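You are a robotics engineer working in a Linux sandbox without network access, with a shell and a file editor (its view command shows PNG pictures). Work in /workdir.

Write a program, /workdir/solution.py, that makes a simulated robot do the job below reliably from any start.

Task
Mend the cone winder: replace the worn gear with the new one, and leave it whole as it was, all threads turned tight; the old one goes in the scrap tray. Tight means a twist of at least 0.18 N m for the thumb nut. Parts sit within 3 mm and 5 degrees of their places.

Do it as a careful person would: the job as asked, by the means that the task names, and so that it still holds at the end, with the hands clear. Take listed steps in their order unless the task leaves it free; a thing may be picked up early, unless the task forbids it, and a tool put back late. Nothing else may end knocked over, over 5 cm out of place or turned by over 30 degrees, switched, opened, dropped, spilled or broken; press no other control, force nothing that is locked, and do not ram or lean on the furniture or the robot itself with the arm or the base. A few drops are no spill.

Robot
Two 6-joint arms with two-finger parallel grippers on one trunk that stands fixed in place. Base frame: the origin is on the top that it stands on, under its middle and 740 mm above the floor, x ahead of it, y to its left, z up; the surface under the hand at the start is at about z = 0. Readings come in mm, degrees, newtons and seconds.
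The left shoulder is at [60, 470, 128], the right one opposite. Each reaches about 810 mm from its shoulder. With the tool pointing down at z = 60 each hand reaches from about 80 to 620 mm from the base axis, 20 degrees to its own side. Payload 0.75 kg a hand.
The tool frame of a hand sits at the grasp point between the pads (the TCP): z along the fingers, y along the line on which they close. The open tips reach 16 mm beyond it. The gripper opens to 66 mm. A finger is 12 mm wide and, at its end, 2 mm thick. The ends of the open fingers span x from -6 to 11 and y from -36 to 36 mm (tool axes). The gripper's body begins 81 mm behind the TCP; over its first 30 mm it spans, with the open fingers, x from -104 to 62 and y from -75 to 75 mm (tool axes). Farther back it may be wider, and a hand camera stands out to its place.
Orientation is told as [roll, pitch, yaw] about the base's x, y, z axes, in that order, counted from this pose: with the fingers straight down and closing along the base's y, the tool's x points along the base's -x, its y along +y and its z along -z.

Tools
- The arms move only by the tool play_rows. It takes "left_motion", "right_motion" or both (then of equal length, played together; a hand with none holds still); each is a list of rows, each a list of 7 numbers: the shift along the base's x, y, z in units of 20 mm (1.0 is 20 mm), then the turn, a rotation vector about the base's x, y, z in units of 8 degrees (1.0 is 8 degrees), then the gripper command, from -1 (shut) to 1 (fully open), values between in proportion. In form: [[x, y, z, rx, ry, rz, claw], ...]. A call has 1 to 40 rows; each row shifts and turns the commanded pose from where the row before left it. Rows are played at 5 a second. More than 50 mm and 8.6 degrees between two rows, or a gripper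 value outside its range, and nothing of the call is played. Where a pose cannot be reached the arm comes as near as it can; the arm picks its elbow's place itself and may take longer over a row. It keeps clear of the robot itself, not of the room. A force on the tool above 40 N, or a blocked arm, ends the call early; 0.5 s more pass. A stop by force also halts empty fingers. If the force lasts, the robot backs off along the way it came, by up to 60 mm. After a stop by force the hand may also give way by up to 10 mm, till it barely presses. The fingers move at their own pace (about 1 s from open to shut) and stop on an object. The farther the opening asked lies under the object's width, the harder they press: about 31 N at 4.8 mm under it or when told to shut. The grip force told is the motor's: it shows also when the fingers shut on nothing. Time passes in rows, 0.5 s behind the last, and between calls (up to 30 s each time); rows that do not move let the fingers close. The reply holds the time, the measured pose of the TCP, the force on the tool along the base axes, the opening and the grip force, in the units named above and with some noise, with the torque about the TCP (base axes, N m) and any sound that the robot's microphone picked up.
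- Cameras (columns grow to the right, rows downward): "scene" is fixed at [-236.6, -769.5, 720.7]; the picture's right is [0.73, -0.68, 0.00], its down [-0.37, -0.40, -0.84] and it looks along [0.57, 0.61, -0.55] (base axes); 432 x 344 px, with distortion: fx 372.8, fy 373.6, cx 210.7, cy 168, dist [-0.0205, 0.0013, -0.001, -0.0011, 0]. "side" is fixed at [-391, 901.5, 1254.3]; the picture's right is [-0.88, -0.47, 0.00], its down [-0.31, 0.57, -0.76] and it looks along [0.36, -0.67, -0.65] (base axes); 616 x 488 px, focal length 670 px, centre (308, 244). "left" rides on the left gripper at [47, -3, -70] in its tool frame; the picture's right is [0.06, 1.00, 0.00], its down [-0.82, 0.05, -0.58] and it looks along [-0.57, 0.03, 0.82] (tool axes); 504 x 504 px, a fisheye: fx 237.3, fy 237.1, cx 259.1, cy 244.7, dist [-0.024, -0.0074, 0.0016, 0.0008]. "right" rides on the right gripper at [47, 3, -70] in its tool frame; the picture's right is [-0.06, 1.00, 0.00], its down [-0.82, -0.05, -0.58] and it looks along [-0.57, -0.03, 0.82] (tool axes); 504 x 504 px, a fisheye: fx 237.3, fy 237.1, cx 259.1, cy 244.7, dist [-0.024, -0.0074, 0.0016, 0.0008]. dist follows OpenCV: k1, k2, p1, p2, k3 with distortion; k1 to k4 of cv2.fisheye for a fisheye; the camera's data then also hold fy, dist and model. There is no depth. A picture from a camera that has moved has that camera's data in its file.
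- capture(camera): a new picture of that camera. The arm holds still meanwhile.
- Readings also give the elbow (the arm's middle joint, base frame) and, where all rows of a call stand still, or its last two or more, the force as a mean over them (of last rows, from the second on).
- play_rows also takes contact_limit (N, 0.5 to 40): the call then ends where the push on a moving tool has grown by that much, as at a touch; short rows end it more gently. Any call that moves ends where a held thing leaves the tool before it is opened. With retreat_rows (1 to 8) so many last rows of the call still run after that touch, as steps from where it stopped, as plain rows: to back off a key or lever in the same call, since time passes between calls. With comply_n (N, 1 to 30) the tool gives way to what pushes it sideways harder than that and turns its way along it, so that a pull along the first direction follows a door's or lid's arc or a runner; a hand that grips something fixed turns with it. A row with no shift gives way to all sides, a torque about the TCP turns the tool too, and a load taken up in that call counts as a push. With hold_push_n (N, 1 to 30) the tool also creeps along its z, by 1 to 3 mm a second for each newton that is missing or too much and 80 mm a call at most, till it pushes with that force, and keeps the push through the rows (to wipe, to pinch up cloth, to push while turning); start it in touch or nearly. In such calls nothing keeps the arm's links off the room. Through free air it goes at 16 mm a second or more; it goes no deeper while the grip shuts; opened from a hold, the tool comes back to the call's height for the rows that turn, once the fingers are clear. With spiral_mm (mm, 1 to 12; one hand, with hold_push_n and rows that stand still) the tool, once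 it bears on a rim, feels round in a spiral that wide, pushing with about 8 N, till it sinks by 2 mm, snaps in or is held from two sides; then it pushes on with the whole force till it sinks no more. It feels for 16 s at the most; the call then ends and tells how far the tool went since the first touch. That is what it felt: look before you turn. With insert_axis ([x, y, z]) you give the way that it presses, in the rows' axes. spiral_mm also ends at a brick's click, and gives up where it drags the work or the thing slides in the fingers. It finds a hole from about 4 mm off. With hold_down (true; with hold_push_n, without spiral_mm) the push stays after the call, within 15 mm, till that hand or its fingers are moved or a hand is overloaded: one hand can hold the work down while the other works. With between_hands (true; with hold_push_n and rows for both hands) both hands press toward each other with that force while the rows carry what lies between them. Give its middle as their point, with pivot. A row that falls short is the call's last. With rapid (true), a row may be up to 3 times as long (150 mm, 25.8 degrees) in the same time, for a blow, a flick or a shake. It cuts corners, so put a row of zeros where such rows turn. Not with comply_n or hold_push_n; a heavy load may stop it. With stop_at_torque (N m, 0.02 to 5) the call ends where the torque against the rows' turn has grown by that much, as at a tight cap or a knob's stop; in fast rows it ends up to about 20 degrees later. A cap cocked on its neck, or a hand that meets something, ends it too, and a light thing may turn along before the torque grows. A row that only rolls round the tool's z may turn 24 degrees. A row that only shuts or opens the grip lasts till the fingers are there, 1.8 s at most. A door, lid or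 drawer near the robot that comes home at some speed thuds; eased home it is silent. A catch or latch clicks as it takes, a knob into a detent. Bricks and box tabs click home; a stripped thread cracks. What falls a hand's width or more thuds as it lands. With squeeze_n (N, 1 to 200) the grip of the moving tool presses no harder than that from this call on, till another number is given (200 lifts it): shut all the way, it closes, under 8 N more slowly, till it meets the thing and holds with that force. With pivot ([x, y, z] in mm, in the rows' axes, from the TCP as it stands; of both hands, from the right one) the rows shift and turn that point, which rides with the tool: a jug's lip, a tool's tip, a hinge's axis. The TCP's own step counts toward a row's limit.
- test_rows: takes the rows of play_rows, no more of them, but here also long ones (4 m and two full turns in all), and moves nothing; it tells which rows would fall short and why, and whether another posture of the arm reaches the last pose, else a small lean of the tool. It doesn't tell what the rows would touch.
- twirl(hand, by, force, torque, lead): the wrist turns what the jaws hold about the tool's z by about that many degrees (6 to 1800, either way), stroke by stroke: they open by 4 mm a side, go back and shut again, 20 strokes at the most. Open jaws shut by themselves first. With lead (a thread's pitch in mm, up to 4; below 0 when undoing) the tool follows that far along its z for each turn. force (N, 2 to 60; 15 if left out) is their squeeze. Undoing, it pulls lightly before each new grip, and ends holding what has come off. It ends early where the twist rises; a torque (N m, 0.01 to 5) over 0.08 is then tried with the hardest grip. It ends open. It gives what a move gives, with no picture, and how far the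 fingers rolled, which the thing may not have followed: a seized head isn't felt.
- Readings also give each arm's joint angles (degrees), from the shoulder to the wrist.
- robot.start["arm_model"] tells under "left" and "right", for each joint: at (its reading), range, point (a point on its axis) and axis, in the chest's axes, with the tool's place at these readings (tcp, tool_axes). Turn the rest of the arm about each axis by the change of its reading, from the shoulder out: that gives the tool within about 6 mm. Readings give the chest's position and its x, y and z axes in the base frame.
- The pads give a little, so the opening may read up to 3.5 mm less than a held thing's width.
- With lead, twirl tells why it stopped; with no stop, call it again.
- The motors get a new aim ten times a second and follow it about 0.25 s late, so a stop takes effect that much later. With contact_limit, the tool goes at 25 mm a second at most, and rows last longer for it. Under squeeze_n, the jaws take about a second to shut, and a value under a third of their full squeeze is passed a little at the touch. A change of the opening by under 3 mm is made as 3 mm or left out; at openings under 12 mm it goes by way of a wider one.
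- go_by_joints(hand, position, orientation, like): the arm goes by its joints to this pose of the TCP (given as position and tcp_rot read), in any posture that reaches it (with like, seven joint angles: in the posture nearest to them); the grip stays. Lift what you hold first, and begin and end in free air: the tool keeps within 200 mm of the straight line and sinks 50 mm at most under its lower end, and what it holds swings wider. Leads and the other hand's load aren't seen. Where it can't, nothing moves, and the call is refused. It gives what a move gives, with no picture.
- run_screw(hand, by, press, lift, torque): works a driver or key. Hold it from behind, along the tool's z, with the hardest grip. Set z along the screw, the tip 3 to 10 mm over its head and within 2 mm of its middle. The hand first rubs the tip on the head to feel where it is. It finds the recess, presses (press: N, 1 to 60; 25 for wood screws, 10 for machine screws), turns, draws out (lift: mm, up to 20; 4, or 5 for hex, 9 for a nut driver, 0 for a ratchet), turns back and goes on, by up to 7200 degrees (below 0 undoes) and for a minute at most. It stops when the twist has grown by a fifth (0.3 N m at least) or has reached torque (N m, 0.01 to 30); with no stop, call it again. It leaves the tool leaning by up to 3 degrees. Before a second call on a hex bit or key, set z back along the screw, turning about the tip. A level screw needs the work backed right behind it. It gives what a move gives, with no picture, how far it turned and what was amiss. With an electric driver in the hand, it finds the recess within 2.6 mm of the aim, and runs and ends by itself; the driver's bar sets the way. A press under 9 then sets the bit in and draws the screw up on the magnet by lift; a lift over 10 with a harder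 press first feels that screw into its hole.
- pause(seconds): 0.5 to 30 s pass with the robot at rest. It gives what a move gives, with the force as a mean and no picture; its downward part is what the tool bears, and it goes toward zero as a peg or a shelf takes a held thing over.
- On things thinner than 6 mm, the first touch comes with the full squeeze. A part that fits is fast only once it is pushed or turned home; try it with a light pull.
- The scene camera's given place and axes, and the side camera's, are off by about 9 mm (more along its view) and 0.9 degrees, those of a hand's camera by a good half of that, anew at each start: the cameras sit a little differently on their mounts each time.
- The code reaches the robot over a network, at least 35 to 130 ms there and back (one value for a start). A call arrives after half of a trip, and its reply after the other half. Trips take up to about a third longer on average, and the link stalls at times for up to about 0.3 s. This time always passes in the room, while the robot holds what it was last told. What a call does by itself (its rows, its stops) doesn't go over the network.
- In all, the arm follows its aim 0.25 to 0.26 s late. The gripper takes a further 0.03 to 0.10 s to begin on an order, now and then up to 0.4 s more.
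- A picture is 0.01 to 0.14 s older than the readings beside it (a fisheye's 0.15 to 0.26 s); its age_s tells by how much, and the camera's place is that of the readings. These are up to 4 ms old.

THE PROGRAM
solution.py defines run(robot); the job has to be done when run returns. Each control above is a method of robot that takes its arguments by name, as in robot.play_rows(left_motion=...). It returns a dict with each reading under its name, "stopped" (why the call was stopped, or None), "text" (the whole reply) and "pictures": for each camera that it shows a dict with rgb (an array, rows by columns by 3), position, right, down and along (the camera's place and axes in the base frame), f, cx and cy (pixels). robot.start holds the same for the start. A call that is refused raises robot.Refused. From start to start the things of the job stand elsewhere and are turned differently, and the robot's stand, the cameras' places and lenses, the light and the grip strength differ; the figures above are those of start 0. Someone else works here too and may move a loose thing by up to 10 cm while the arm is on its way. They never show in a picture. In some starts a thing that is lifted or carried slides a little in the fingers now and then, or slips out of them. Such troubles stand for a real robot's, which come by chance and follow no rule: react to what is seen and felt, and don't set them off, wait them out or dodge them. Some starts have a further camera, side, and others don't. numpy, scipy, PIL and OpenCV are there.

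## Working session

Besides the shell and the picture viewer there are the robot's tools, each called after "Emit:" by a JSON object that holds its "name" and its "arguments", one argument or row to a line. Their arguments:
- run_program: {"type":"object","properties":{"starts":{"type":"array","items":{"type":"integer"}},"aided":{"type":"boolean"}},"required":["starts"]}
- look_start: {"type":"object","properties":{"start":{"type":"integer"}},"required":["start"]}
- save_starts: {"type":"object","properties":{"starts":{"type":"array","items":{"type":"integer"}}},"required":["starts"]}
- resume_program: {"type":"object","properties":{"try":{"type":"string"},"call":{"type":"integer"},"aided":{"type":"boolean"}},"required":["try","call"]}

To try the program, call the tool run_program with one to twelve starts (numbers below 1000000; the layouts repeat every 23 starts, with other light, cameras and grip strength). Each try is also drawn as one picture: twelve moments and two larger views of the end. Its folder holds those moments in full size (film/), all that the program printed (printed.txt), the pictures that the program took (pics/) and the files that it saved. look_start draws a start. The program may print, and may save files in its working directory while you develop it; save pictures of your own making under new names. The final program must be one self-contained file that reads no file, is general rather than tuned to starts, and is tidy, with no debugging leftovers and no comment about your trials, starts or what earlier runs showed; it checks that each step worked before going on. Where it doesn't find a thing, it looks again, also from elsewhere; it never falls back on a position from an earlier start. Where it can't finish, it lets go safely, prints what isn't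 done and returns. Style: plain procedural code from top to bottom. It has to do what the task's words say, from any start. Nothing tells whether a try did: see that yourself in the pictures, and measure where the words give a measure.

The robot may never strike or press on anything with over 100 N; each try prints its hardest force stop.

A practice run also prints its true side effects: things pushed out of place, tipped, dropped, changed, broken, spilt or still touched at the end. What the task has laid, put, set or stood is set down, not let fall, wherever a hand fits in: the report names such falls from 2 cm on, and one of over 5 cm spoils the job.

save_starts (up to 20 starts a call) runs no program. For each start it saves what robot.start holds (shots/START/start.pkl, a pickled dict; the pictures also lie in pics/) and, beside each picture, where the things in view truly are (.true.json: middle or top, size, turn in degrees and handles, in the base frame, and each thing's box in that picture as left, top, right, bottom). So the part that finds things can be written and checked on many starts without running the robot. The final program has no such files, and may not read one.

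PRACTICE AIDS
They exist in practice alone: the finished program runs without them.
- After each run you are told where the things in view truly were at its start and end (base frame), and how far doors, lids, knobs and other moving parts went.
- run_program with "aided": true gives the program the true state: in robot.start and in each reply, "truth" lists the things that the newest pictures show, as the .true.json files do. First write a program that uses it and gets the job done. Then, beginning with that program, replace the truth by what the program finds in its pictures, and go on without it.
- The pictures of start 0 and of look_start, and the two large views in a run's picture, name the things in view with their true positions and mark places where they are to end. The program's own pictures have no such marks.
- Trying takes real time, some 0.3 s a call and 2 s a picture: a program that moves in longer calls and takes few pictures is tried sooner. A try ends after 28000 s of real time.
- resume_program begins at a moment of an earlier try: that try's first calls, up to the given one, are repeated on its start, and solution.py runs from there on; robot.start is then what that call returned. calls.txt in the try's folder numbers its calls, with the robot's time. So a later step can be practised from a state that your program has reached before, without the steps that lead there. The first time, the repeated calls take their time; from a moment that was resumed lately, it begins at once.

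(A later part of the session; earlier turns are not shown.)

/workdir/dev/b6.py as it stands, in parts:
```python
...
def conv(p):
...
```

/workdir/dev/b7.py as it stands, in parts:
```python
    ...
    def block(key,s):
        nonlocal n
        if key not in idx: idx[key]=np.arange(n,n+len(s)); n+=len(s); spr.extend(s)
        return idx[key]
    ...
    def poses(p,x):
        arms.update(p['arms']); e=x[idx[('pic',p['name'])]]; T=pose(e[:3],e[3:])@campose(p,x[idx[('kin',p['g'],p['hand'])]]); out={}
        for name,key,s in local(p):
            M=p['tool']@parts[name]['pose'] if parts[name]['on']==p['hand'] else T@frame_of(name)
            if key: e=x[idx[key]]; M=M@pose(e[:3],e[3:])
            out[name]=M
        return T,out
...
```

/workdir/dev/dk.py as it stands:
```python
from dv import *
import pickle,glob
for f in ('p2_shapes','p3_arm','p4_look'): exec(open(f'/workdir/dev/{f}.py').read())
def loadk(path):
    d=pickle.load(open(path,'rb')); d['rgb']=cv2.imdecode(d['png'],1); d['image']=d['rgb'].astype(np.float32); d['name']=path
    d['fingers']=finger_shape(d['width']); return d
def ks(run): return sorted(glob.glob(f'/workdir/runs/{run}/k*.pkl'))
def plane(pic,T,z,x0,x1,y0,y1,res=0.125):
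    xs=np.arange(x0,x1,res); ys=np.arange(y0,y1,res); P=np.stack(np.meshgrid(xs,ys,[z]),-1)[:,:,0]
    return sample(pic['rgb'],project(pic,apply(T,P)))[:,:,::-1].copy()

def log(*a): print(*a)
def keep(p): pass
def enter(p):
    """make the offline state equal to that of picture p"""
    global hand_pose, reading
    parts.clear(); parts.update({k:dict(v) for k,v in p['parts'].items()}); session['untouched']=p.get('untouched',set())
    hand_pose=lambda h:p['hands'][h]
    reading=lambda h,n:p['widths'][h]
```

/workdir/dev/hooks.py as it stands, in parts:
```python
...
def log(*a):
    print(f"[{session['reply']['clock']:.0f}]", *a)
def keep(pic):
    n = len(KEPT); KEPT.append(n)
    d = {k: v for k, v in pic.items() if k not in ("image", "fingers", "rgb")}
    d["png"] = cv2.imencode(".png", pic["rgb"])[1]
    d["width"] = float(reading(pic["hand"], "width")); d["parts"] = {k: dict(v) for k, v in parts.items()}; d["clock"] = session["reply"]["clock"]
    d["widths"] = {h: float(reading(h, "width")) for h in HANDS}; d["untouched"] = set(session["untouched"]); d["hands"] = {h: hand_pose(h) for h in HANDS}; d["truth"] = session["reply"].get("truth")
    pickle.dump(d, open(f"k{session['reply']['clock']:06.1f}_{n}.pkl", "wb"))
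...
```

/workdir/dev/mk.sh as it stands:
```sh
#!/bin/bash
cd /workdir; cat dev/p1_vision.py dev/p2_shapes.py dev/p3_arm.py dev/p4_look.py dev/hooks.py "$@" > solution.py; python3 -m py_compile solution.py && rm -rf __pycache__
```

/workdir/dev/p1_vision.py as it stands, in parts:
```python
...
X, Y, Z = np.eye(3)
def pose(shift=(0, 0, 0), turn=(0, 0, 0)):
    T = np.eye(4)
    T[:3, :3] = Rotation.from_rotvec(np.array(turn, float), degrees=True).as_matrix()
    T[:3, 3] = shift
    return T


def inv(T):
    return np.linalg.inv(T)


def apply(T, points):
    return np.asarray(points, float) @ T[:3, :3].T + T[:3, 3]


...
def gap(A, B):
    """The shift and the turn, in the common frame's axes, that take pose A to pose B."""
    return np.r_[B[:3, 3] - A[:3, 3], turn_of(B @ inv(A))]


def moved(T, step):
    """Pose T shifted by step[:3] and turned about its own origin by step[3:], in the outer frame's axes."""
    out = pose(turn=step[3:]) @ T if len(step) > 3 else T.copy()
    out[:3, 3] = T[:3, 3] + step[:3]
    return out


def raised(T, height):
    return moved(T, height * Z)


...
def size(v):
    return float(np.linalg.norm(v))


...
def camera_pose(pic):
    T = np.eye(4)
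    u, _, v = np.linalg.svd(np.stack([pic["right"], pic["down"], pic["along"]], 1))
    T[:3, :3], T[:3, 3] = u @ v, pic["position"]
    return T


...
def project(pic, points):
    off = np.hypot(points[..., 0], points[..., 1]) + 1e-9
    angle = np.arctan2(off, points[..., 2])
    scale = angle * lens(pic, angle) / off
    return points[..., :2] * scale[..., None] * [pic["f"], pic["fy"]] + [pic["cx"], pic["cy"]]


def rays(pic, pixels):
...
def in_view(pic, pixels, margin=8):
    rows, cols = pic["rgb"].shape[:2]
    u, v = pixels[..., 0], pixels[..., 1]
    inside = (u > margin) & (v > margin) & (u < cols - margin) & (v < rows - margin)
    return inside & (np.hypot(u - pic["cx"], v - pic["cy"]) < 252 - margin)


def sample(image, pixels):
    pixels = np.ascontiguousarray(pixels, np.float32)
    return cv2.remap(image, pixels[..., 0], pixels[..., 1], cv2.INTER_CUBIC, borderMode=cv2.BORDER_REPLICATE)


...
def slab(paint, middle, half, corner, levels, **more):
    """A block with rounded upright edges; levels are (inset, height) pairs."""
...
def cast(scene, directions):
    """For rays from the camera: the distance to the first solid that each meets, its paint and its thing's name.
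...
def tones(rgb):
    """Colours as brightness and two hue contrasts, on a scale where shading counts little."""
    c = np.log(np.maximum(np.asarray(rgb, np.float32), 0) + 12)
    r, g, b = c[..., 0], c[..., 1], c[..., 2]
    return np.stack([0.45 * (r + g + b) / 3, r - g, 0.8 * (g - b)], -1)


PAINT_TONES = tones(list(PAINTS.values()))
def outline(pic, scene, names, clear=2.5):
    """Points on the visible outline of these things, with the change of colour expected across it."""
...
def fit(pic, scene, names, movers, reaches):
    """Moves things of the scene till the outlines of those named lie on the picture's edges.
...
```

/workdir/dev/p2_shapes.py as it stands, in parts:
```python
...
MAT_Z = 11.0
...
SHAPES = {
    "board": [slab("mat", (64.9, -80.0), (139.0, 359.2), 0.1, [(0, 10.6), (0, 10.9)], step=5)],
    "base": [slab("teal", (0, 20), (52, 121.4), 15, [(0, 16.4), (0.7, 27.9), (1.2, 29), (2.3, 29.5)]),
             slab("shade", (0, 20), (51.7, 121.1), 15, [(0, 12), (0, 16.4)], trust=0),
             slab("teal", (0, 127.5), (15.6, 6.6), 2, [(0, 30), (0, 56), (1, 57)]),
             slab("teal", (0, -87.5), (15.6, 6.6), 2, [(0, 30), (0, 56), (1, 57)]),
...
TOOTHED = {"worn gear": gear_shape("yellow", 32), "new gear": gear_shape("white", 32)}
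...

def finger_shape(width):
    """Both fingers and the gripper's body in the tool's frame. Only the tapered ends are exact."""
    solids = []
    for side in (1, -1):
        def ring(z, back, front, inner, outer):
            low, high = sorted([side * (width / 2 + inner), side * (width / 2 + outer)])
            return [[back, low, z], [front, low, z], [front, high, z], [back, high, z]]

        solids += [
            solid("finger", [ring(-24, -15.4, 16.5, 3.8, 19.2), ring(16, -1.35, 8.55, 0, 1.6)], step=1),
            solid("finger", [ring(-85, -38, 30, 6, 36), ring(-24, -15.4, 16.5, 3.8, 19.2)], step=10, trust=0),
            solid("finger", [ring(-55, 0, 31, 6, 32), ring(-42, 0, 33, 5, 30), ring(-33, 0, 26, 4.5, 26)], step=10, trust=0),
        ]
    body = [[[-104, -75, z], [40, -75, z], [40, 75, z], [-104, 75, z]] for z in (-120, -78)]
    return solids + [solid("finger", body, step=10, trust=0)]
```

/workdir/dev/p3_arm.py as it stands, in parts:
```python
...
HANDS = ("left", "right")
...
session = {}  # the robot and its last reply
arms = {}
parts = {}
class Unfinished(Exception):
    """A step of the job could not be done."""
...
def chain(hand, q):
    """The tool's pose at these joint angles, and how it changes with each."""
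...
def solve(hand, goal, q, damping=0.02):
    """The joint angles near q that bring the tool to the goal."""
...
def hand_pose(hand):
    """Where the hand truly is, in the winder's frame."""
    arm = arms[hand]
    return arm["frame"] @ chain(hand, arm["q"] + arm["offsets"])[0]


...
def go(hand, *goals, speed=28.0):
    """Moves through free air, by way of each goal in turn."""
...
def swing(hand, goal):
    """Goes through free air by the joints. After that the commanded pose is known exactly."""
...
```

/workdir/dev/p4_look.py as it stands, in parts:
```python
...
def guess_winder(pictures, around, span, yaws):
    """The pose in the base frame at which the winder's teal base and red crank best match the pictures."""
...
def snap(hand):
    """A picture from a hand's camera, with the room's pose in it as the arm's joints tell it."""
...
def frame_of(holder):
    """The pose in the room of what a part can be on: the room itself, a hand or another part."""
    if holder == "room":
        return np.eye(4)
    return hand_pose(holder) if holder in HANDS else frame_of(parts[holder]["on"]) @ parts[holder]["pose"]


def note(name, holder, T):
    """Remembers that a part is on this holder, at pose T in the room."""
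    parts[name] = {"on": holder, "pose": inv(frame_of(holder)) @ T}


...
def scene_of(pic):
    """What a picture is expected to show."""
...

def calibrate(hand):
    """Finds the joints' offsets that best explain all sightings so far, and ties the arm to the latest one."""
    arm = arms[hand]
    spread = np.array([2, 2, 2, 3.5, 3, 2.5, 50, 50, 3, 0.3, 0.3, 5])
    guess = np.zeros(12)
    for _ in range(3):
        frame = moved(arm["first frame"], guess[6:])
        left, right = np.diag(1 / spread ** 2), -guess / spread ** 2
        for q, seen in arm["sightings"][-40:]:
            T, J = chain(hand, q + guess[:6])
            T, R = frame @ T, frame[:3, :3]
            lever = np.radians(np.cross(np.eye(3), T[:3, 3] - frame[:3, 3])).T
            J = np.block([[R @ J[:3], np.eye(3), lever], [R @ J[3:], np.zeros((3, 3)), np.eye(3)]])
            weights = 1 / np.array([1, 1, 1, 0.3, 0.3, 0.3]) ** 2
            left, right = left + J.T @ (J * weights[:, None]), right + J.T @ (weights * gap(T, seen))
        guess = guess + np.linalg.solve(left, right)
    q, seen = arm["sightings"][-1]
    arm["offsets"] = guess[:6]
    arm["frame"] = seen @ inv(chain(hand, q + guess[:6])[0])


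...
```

```bash
cd /workdir; python3 - <<'E'
s=open('dev/p4_look.py').read()
a=s.index('def calibrate(')
s=s[:a]+'''def modelled(hand, q, errors):
    """The hand's pose as its camera would tell it, given the errors of the joints' readings, of the arm's place and
    of the camera's mount; and how that pose changes with each error."""
    frame = moved(arms[hand]["first frame"], errors[6:12])
    T, J = chain(hand, q + errors[:6])
    T, R, one, nil = frame @ T, frame[:3, :3], np.eye(3), np.zeros((3, 3))
    lever = np.radians(np.cross(one, T[:3, 3] - frame[:3, 3])).T
    J = np.block([[R @ J[:3], one, lever, T[:3, :3], nil], [R @ J[3:], nil, one, nil, T[:3, :3]]])
    return T @ pose(errors[12:15], errors[15:]), J


def calibrate():
    """Finds both arms' errors and the winder's place on the board from all sightings so far, by a Kalman filter."""
    spread = [2, 2, 2, 3.5, 3, 2.5, 50, 50, 3, 0.3, 0.3, 5, 0.4, 0.3, 0.4, 0.2, 0.2, 0.2]
    places = {"left": slice(3, 21), "right": slice(21, 39)}
    for _ in range(3):
        known, state, doubt = session["errors"], np.zeros(39), np.diag(np.r_[0.4, 0.4, 0.1, spread, spread] ** 2)
        for hand, q, seen, base, noise, drift in session["sightings"]:
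            doubt[:3, :3] += drift ** 2 * np.diag([1, 1, 0.2])
            doubt[places[hand], places[hand]][:6, :6] += 0.008 ** 2 * np.eye(6)
            G = np.zeros((9, 39))
            G[:3, :3] = np.eye(3)
            T, G[3:, places[hand]] = modelled(hand, q, known[places[hand]])
            miss = np.r_[base - known[:3], gap(T, seen)] - G @ (state - known)
            expected = G @ doubt @ G.T
            oddness = max(1.0, miss @ np.linalg.solve(expected + noise, miss) / 20)
            gain = doubt @ G.T @ inv(expected + oddness * noise)
            state, doubt = state + gain @ miss, doubt - gain @ G @ doubt
        session["errors"] = state
    parts["base"]["pose"] = pose((*state[:2], 0), state[2] * Z)
    for hand, place in places.items():
        arm, errors = arms[hand], state[place]
        arm["offsets"], arm["frame"] = errors[:6], moved(arm["first frame"], errors[6:12])
        arm["mount"] = pose(errors[12:15], errors[15:]) @ arm["finger mount"]


def look(hand, reaches=(6, 3, 2, 2), spread=(3, 3, 3, 0.7, 0.7, 0.7), base_spread=1.5):
    """Takes a picture and learns from the board and the winder in it where the hand and the winder truly are."""
    pic = snap(hand)
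    scene = scene_of(pic)
    winder = ["base"] + [name for name, part in parts.items() if part["on"] == "base"]
    outside = [name for name in scene if name != hand and parts.get(name, {}).get("on") != hand]
    movers = [(winder, pic["room"] @ pose(frame_of("base")[:3, 3]), base_spread * np.array([1, 1, 0, 0, 0, 0.5])),
              (outside, pic["room"] @ pose(hand_pose(hand)[:3, 3]), spread)]
    landmarks = ["board", "base"] + [name for name in winder if name in session["seated"]]
    scene, quality, doubt = fit(pic, scene, landmarks, movers, reaches)
    count = sum(count for count, _ in quality.values())
    pic["located"] = count >= 80 and count >= 0.55 * sum(count / share for count, share in quality.values() if count)
    pic["winder seen"] = pic["located"] and quality["base"][0] >= 40 and quality["base"][1] >= 0.55
    camera = inv(scene["board"][1])
    base = gap(np.eye(4), camera @ scene["base"][1])[[0, 1, 5]]
    log("look", hand, " ".join(f"{n[:2]}{c}/{s:.2f}" for n, (c, s) in quality.items()), gap(hand_pose(hand), camera @ pic["tool"]), hand_pose(hand)[:3, 3].round(), base, session["errors"][:3])
    if pic["located"]:
        signs, floor = np.r_[np.ones(3), -np.ones(6)], np.array([0.3, 0.3, 0.1, 0.25, 0.25, 0.25, 0.06, 0.06, 0.04])
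        noise = doubt * np.outer(signs, signs) + np.diag(floor ** 2)
        shift = base - session["errors"][:3]
        pushed = pic["winder seen"] and shift @ np.linalg.solve(noise[:3, :3], shift) > 16
        seen = camera @ inv(arms[hand]["finger mount"])
        session["sightings"].append((hand, arms[hand]["q"], seen, base, noise, 30 if pushed else session["drift"]))
        session["drift"] = 0.03
        calibrate()
        pic["tool"] = inv(arms[hand]["mount"])
        pic["room"] = pic["tool"] @ inv(hand_pose(hand))
    keep(pic)
    return pic


def find_mount(hand, pic):
    """Finds how the camera sits on the hand from the fingers' outline."""
    given = inv(arms[hand]["given mount"])
    backdrop = [slab("mat", (0, 0), (3000, 3000), 1, [(0, 200), (0, 210)], step=1e4, trust=0)]

    def fitted(T, spread, reaches):
        scene = {hand: (pic["fingers"], T), "backdrop": (backdrop, given)}
        scene, quality, _ = fit(pic, scene, [hand], [([hand], T, spread)], reaches)
        return (*quality[hand], scene[hand][1])

    shifts = np.r_[np.zeros((1, 3)), 5 * np.eye(3), -5 * np.eye(3)]
    tries = [fitted(given @ pose(shift), (4, 4, 4, 0.1, 0.1, 0.1), (14, 8, 4, 2)) for shift in shifts]
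    count, share, T = fitted(max(tries, key=lambda found: found[0])[2], (2, 2, 2, 0.3, 0.3, 0.3), (4, 2, 2))
    log("mount", hand, count, round(share, 2), gap(arms[hand]["given mount"], inv(T)))
    if share > 0.7:
        arms[hand]["mount"] = arms[hand]["finger mount"] = inv(T)
    return share > 0.7


def get_bearings(hand, views):
    """Calibrates a hand's camera and its arm from pictures of the winder at these poses."""
    arm, mounted, found = arms[hand], False, 0
    swing(hand, views[0])
    for view in views:
        go(hand, view)
        if found:
            found += look(hand, (14, 8, 4, 2, 2), (8, 8, 8, 2, 2, 2), 0.5)["winder seen"]
            continue
        pic = snap(hand)
        mounted = mounted or find_mount(hand, pic)
        if mounted:
            frame, winder = arm["frame"], guess_winder([pic], inv(arm["first frame"]), 66, np.arange(-10, 11, 2.5))
            arm["frame"] = inv(winder) @ camera_pose(pic) @ inv(arm["mount"]) @ inv(chain(hand, arm["q"])[0])
            found = int(look(hand, (20, 14, 10, 6, 3, 2), (20, 20, 20, 4, 4, 4), 0.5)["located"])
            arm["frame"] = arm["frame"] if found else frame
    if found < 2:
        raise Unfinished(f"the {hand} camera did not find the winder")


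# ---------------------------------------------------------------- finding the loose parts


def tooth_phase(pic, T):
    """The turn about its axis that puts the teeth of a gear at pose T (camera's frame) on those in the picture."""
    a = np.radians(np.arange(0, 360, 1.0))
    ring = apply(T, np.c_[32 * np.cos(a), 32 * np.sin(a), np.full(360, 8.0)])
    level = tones(sample(pic["image"], project(pic, ring)[None]))[0, :, 0]
    return np.degrees(np.angle(((level - level.mean()) * np.exp(32j * a)).sum())) / 32


def refit(pic, name, guess, about, spread, reaches=(6, 3, 2, 2)):
    """Fits a part near a guess of its pose. spread is in the axes of the frame about; both are given in the room.

    Returns how many points of its outline fit, their share of all, and its pose.
    """
    scene, frame = scene_of(pic), pic["room"] @ about
    scene[name] = (SHAPES[name], pic["room"] @ guess)
    scene, quality, _ = fit(pic, scene, [name], [([name], frame, spread)], reaches)
    if name in TOOTHED:
        T = scene[name][1] @ pose(turn=tooth_phase(pic, scene[name][1]) * Z)
        scene[name] = (TOOTHED[name], T)
        scene, quality, _ = fit(pic, scene, [name], [([name], T, (0, 0, 0, 0, 0, 3)), ([name], frame, spread)], (3, 2, 2))
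    return (*quality[name], inv(pic["room"]) @ scene[name][1])


def corners_of(name):
    return np.concatenate([s["corners"] for s in SHAPES[name]])


def middle_of(name, T):
    corners = corners_of(name)
    return apply(T, (corners.min(0) + corners.max(0)) / 2)


def ground_at(x, y, leave_out):
    """The height of what a thing would lie on at this place."""
    above = inv(pose((x, y, 500)))
    scene = {name: (SHAPES[name], above @ frame_of(name)) for name in parts if name != leave_out and not holder_of(name)}
    return max(0.0, 500 - cast(scene, -Z[None])[0][0])


def holder_of(name):
    return parts[name]["on"] if name in parts and parts[name]["on"] in HANDS else None


def resting(name, place, tilt=(0, 0, 0), yaw=0.0):
    """The pose of a part that lies with its middle over this place."""
    T = pose(turn=yaw * Z) @ pose(turn=tilt)
    T = moved(T, np.r_[place[:2] - middle_of(name, T)[:2], 0])
    return raised(T, ground_at(*place[:2], name) - apply(T, corners_of(name))[:, 2].min())


def fit_lying(pic, name, guess, reaches=(8, 4, 2, 2)):
    """Fits a part that lies about. A gear may lean on something; the other parts are taken to lie as guessed."""
    spread = (4, 4, 3, 6, 6, 0) if name in TOOTHED else (4, 4, 0.4, 0.3, 0.3, 4)
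    return refit(pic, name, guess, pose(middle_of(name, guess)), spread, reaches)


def convincing(name, count, share):
    return count >= 20 and share >= (0.42 if name == "worn gear" else 0.55)


def confirm(pic, name):
    """Whether a part still lies about where it was. If so, its pose is brought up to date."""
    count, share, T = fit_lying(pic, name, frame_of(name))
    log("confirm", name, count, round(share, 2), T[:3, 3], T[:3, 2] * 57.3, gap(frame_of(name), T))
    if convincing(name, count, share):
        note(name, "room", T)
    return convincing(name, count, share)


def search(pic, name, around, radius):
    """Looks for a part by its colour and its outline, in every way that it can lie, within a radius of a place."""
    rows, cols = pic["rgb"].shape[:2]
    pixels = np.stack(np.meshgrid(np.arange(0, cols, 2.0), np.arange(0, rows, 2.0)), -1)
    directions = rays(pic, pixels)
    scene = {thing: entry for thing, entry in scene_of(pic).items() if thing != name}
    _, paint, thing = [a.reshape(pixels.shape[:2]) for a in cast(scene, directions.reshape(-1, 3))]
    own = SHAPES[name][0]["paint"]
    odd = tones(cv2.GaussianBlur(pic["image"], (0, 0), 0.8)[::2, ::2]) - PAINT_TONES[paint]
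    odd -= np.median(odd[thing == "board"], axis=0) if (thing == "board").sum() > 500 else 0
    contrast = PAINT_TONES[own] - PAINT_TONES[paint]
    strength = np.maximum((contrast ** 2).sum(-1), 0.02)
    along = (odd * contrast).sum(-1) / strength
    astray = np.sqrt(((odd - along[..., None] * contrast) ** 2).sum(-1) / strength)
    likeness = np.clip(np.minimum(along, 1.2) - 0.5 * astray, 0, 1) * in_view(pic, pixels, 4) * ~np.isin(thing, HANDS)
    likeness = likeness.astype(np.float32)

    camera = inv(pic["room"])
    half = np.ptp(corners_of(name), axis=0)

    def place_at(direction, height):
        way = direction @ camera[:3, :3].T
        return camera[:3, 3] + way * ((height - camera[2, 3]) / np.minimum(way[..., 2], -0.05))[..., None]

    places = place_at(directions, MAT_Z + half.min() / 2)
    blur = 0.15 * np.median(half) * pic["f"] / camera[2, 3]
    smooth = cv2.GaussianBlur(likeness, (0, 0), blur) - 0.7 * cv2.GaussianBlur(likeness, (0, 0), 3 * blur)
    peaks = (smooth == cv2.dilate(smooth, np.ones((15, 15)))) & (smooth > 0.08)
    peaks &= np.linalg.norm(places[..., :2] - around[:2], axis=-1) < radius
    guesses = []
    for row, col in sorted(np.argwhere(peaks), key=lambda peak: -smooth[tuple(peak)])[:5]:
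        width = int(0.75 * half.max() * pic["f"] / size(places[row, col] - camera[:3, 3]) / 2) + 3
        padded = np.pad(likeness, 2 * width)
        window = directions[np.clip(np.arange(row - width, row + width + 1), 0, len(pixels) - 1)]
        window = window[:, np.clip(np.arange(col - width, col + width + 1), 0, pixels.shape[1] - 1)]
        for tilt, yaws in RESTS[name]:
            for yaw in yaws:
                T = resting(name, places[row, col], tilt, yaw)
                paints = cast({name: (SHAPES[name], pic["room"] @ T)}, window.reshape(-1, 3))[1]
                template = (paints == own).reshape(window.shape[:2]).astype(np.float32)
                match = cv2.matchTemplate(padded[row:row + 4 * width + 1, col:col + 4 * width + 1], template, cv2.TM_CCOEFF_NORMED)
                _, score, _, best = cv2.minMaxLoc(match)
                middle = middle_of(name, T)
                pixel = project(pic, apply(pic["room"], middle)) + 2.0 * (np.array(best) - width)
                guesses.append((score, place_at(rays(pic, pixel), middle[2]), tilt, yaw))
    fits = []
    for score, place, tilt, yaw in sorted(guesses, key=lambda guess: -guess[0])[:5]:
        count, share, T = fit_lying(pic, name, resting(name, place, tilt, yaw), (8, 6, 4, 2, 2))
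        log("search", name, round(score, 2), place, tilt, yaw, count, round(share, 2), T[:3, 3], T[:3, 2] * 57.3)
        if score > 0.45 and convincing(name, count, share):
            fits.append((score + share, T))
    if fits:
        note(name, "room", max(fits, key=lambda found: found[0])[1])
    return bool(fits)
'''
open('dev/p4_look.py','w').write(s)
s=open('dev/p2_shapes.py').read()
s=s.replace('''

def finger_shape''','''ALL_ROUND = range(0, 360, 20)
GEAR_RESTS = [((0, 0, 0), [0]), ((180, 0, 0), [0]), ((142, 0, 0), range(0, 360, 45))]
RESTS = {  # the tilts at which a part can lie, each with the turns about the upright that look different
    "worn gear": GEAR_RESTS, "new gear": GEAR_RESTS, "tray": [((0, 0, 0), range(0, 90, 10))],
    "bridge": [((0, 0, 0), range(0, 360, 6))],
    "nut": [((0, 0, 0), [0]), ((180, 0, 0), [0]), ((90, 0, 0), range(0, 360, 30))],
    "head": [((0, 0, 0), [0]), ((99.7, 0, 0), ALL_ROUND)],
    "crank": [((-29, 0, 0), ALL_ROUND)],
}


def finger_shape''')
open('dev/p2_shapes.py','w').write(s)
s=open('dev/hooks.py').read()
s=s.replace('d["untouched"] = set(session["untouched"])','d["seated"] = set(session["seated"]); d["q"] = arms[pic["hand"]]["q"]')
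open('dev/hooks.py','w').write(s)
s=open('dev/dk.py').read()
s=s.replace("session['untouched']=p.get('untouched',set())","session['seated']=p.get('seated',p.get('untouched',set()))")
open('dev/dk.py','w').write(s)
E
cd dev; python3 - <<'E' 2>&1 | cut -c1-200
from b6 import *
import time
for run,k,names in (('018_start0',13,['new gear','tray','head','nut']),('018_start0',26,['new gear','crank','nut']),('019_start0',6,['new gear','worn gear','head']),('012_start0',21,['crank'])):
    p=conv(loadk(ks(run)[k])); print(p['name'],p['hands'][p['hand']][:3,3])
    for n in names:
        enter(p); t=time.time(); print(n,search(p,n,p['hands'][p['hand']][:3,3],300),time.time()-t)
E
```

```text
/workdir/runs/018_start0/k0257.7_13.pkl [  19.77 -218.72  176.26]
search new gear 0.89 [ -48.42 -181.06   22.92] (0, 0, 0) 0 264 1.0 [ -47.29 -181.64   12.33] [ 0.61  0.6  57.29]
search new gear 0.86 [ -46.43 -181.23   27.74] (142, 0, 0) 180 65 0.36 [ -46.97 -188.5    36.58] [ -0.17  35.27 -45.16]
search new gear 0.85 [ -44.41 -183.14   27.74] (142, 0, 0) 135 97 0.5 [ -49.   -189.03   37.07] [ 23.15  23.39 -46.91]
search new gear 0.85 [ -50.37 -184.66   27.74] (142, 0, 0) 270 48 0.26 [ -41.94 -184.61   36.84] [-35.79  -1.1  -44.74]
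search new gear 0.84 [ -50.4  -182.85   27.74] (142, 0, 0) 225 49 0.25 [ -45.01 -186.61   36.62] [-25.53  25.51 -44.51]
new gear True 0.3596463203430176
search tray 0.95 [  15.17 -350.89   21.9 ] (0, 0, 0) 0 158 0.67 [  14.7  -352.16   10.83] [ 0.04  0.   57.3 ]
search tray 0.88 [  17.41 -351.5    21.9 ] (0, 0, 0) 10 52 0.26 [  15.41 -351.19   10.89] [-0.   -0.01 57.3 ]
search tray 0.88 [  15.17 -350.89   21.9 ] (0, 0, 0) 80 120 0.51 [  13.56 -350.72   10.86] [-0.   -0.01 57.3 ]
search tray 0.8 [  15.17 -350.89   21.9 ] (0, 0, 0) 70 19 0.1 [  14.13 -350.55   10.89] [ 0.   0.  57.3]
search tray 0.8 [  19.66 -352.12   21.9 ] (0, 0, 0) 20 19 0.1 [  19.22 -352.6    10.9 ] [-0.   0.  57.3]
tray True 0.2759130001068115
search head 0.68 [ -40.28 -454.01   17.57] (99.7, 0, 0) 100 0 0.0 [ -74.22 -460.02   23.47] [55.63  9.77 -9.65]
search head 0.66 [ -42.79 -453.17   17.57] (99.7, 0, 0) 80 8 0.11 [ -78.32 -447.28   23.47] [55.71 -9.33 -9.65]
search head 0.66 [ -56.39 -484.69   17.57] (99.7, 0, 0) 0 1 0.02 [ -56.37 -450.24   23.47] [  0.   -56.48  -9.65]
search head 0.65 [ -40.28 -454.01   17.57] (99.7, 0, 0) 120 2 0.03 [ -70.38 -471.27   23.47] [48.91 28.25 -9.65]
search head 0.65 [ -64.23 -450.88   17.57] (99.7, 0, 0) 200 0 0.0 [ -52.63 -483.36   23.47] [-19.33  53.07  -9.65]
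head False 0.33438634872436523
search nut 0.87 [ 93.51 -64.56  24.3 ] (90, 0, 0) 120 44 0.81 [ 87.58 -68.48  24.3 ] [49.6  28.69 -0.  ]
search nut 0.86 [ 96.39 -60.79  24.3 ] (90, 0, 0) 90 45 0.79 [ 86.84 -62.92  24.28] [57.3  -0.05 -0.  ]
search nut 0.86 [102.22 -56.18  19.08] (180, 0, 0) 0 49 0.96 [101.44 -58.11  27.23] [ -0.    0.  -57.3]
search nut 0.85 [ 96.33 -63.88  24.3 ] (90, 0, 0) 150 52 0.9 [ 92.28 -72.51  24.29] [28.94 49.46 -0.  ]
search nut 0.83 [ 99.17 -63.19  24.3 ] (90, 0, 0) 270 43 0.54 [106.71 -63.49  24.29] [-57.3   -0.48   0.  ]
nut True 0.19887161254882812
/workdir/runs/018_start0/k0291.6_26.pkl [ 34.38  -4.65 150.97]
search new gear 0.87 [ -49.38 -185.63   22.93] (0, 0, 0) 0 158 0.86 [ -47.48 -183.82   10.43] [ 0.53  0.32 57.3 ]
search new gear 0.86 [ -47.42 -173.67   22.92] (180, 0, 0) 0 56 0.38 [ -46.66 -176.23   34.76] [ -1.     1.32 -57.28]
search new gear 0.78 [ -51.53 -178.93   27.74] (142, 0, 0) 315 38 0.29 [ -46.01 -175.69   37.69] [-25.91 -23.4  -45.44]
search new gear 0.78 [ -44.16 -177.35   27.74] (142, 0, 0) 45 51 0.28 [ -49.54 -172.55   37.12] [ 24.84 -24.86 -45.26]
search new gear 0.77 [ -47.28 -179.77   27.74] (142, 0, 0) 0 74 0.39 [ -47.25 -172.65   37.02] [  0.53 -36.1  -44.49]
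new gear True 0.38385009765625
search crank 0.95 [-12.18 233.41  33.13] (-29, 0, 0) 0 80 0.98 [-11.25 203.67  17.63] [-0.43 27.75 50.13]
search crank 0.9 [-19.19 232.13  33.13] (-29, 0, 0) 20 34 0.56 [ -9.79 204.15  17.64] [-9.21 26.2  50.12]
search crank 0.9 [ -4.36 230.8   33.13] (-29, 0, 0) 340 31 0.31 [-13.81 203.4   17.65] [ 9.16 26.23 50.12]
search crank 0.84 [  3.36 228.4   33.13] (-29, 0, 0) 320 22 0.17 [-14.25 206.2   17.65] [17.77 21.35 50.12]
search crank 0.84 [-10.71 191.9   33.13] (-29, 0, 0) 180 40 0.4 [-11.14 219.68  17.65] [ -0.11 -27.77  50.12]
crank True 0.2788515090942383
search nut 0.5 [ 19.72 -70.73  42.9 ] (90, 0, 0) 60 2 0.03 [ 12.35 -66.93  42.9 ] [ 49.64 -28.62  -0.  ]
search nut 0.5 [ 21.68 -69.3   42.9 ] (90, 0, 0) 30 2 0.03 [ 17.88 -62.02  42.9 ] [ 28.67 -49.61  -0.  ]
search nut 0.49 [-24.38 -63.74  42.9 ] (90, 0, 0) 300 0 0.0 [-17.3  -59.65  42.9 ] [-49.62 -28.65   0.  ]
search nut 0.49 [ 19.45 -72.46  42.9 ] (90, 0, 0) 90 0 0.0 [ 11.28 -72.46  42.9 ] [57.3 -0.   0. ]
search nut 0.49 [-24.72 -65.36  42.9 ] (90, 0, 0) 330 1 0.01 [-20.52 -58.35  42.9 ] [-28.64 -49.63   0.  ]
nut False 0.27442073822021484
/workdir/runs/019_start0/k0343.3_6.pkl [ -44.35 -186.5   103.93]
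search new gear 0.91 [ -46.99 -181.76   22.92] (0, 0, 0) 0 270 0.95 [ -47.04 -181.69   11.68] [ 0.28  0.14 57.3 ]
search new gear 0.83 [ -51.34 -179.12   27.74] (142, 0, 0) 315 59 0.3 [ -45.34 -173.15   37.2 ] [-24.53 -23.35 -46.22]
search new gear 0.83 [ -47.85 -177.35   27.74] (142, 0, 0) 90 63 0.31 [ -55.36 -177.77   36.68] [ 35.69  -0.29 -44.82]
search new gear 0.82 [ -48.48 -176.12   27.74] (142, 0, 0) 135 32 0.18 [ -54.06 -181.22   37.34] [ 26.15  25.11 -44.37]
search new gear 0.82 [ -50.14 -178.52   22.92] (180, 0, 0) 0 49 0.2 [ -50.13 -180.7    34.98] [  0.31   0.87 -57.29]
new gear True 0.4627716541290283
search worn gear 0.87 [  10.94 -332.6    27.03] (180, 0, 0) 0 31 0.23 [  11.3  -330.69   37.  ] [ -0.27   2.4  -57.25]
search worn gear 0.87 [  17.09 -351.63   27.03] (0, 0, 0) 0 60 0.39 [  17.43 -351.07   14.56] [-1.47 -1.84 57.25]
search worn gear 0.75 [   7.85 -325.83   31.84] (142, 0, 0) 90 18 0.12 [   0.62 -326.17   41.4 ] [ 35.53   1.04 -44.94]
search worn gear 0.71 [   7.85 -325.83   31.84] (142, 0, 0) 45 12 0.07 [   3.14 -320.22   41.27] [ 24.93 -25.   -45.13]
search worn gear 0.7 [   6.02 -326.81   31.84] (142, 0, 0) 0 2 0.01 [   5.87 -319.4    41.24] [ -0.09 -35.35 -45.09]
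worn gear False 0.3445601463317871
search head 0.63 [ -9.94 -93.29  47.07] (99.7, 0, 0) 80 4 0.05 [-44.01 -87.64  52.97] [55.64 -9.73 -9.65]
search head 0.62 [-269.53 -326.65   17.57] (99.7, 0, 0) 300 1 0.01 [-239.51 -309.47   23.47] [-48.93 -28.2   -9.65]
search head 0.6 [-267.71 -314.44   17.57] (99.7, 0, 0) 280 3 0.03 [-233.82 -308.21   23.47] [-55.61  -9.86  -9.65]
search head 0.6 [-270.62 -333.06   17.57] (99.7, 0, 0) 320 1 0.01 [-248.57 -306.56   23.47] [-36.26 -43.31  -9.65]
search head 0.59 [-19.11 -91.16  47.07] (99.7, 0, 0) 260 2 0.02 [ 14.8  -97.39  52.97] [-55.63   9.78  -9.65]
head False 0.4998311996459961
/workdir/runs/012_start0/k0120.4_21.pkl [-10.79 203.41 144.  ]
search crank 0.97 [-11.61 231.08  33.13] (-29, 0, 0) 0 122 1.0 [-10.96 202.68  17.65] [-0.47 27.76 50.12]
search crank 0.84 [-16.75 229.07  33.13] (-29, 0, 0) 20 30 0.25 [ -8.08 202.93  17.66] [-9.39 26.14 50.12]
search crank 0.83 [-10.74 204.43  33.13] (-29, 0, 0) 180 11 0.1 [ -9.54 232.87  17.66] [ -0.14 -27.78  50.12]
search crank 0.82 [ -4.62 229.46  33.13] (-29, 0, 0) 340 30 0.25 [-14.06 202.88  17.66] [ 8.93 26.3  50.12]
search crank 0.77 [ -7.45 206.26  33.13] (-29, 0, 0) 200 12 0.11 [-16.38 233.18  17.66] [  9.39 -26.14  50.12]
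crank True 0.2757604122161865
```

```bash
cd /workdir && ls && ls dev runs && cat dev/mk.sh && wc -l dev/*.py
```

```text
dev
pics
runs
shots
solution.py
start0
v
dev:
b5.py
b6.py
b7.py
ba.py
dk.py
dv.py
e1.py
e10.py
e11.py
e12.py
e13.py
e2.py
e3.py
e4.py
e5.py
e6.py
e7.py
e8.py
e9.py
fitfing.py
fitworld.py
geo.py
hooks.py
kin.py
lib0.py
mk.sh
mont.py
mounts.pkl
old
p1_vision.py
p2_shapes.py
p3_arm.py
p4_look.py
stiff.py
world.pkl
x_common.py

runs:
003_start0
004_start0
004_start5
005_start0
005_start7
006_start0
006_start9
007_start0
008_start1
009_start1
010_start1
011_start2
012_start0
013_start0
014_start0
015_start1
016_start0
017_start0
018_start0
019_start0
020_start0
021_start0
#!/bin/bash
cd /workdir; cat dev/p1_vision.py dev/p2_shapes.py dev/p3_arm.py dev/p4_look.py dev/hooks.py "$@" > solution.py; python3 -m py_compile solution.py && rm -rf __pycache__
   30 dev/b5.py
   58 dev/b6.py
   93 dev/b7.py
   57 dev/ba.py
   19 dev/dk.py
   35 dev/dv.py
   20 dev/e1.py
   28 dev/e10.py
   24 dev/e11.py
   34 dev/e12.py
   12 dev/e13.py
   19 dev/e2.py
   22 dev/e3.py
   15 dev/e4.py
   19 dev/e5.py
   24 dev/e6.py
   16 dev/e7.py
   27 dev/e8.py
   36 dev/e9.py
   42 dev/fitfing.py
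   57 dev/fitworld.py
   29 dev/geo.py
   34 dev/hooks.py
   30 dev/kin.py
   31 dev/lib0.py
   19 dev/mont.py
  290 dev/p1_vision.py
   82 dev/p2_shapes.py
  284 dev/p3_arm.py
  317 dev/p4_look.py
   17 dev/stiff.py
   38 dev/x_common.py
 1858 total
```

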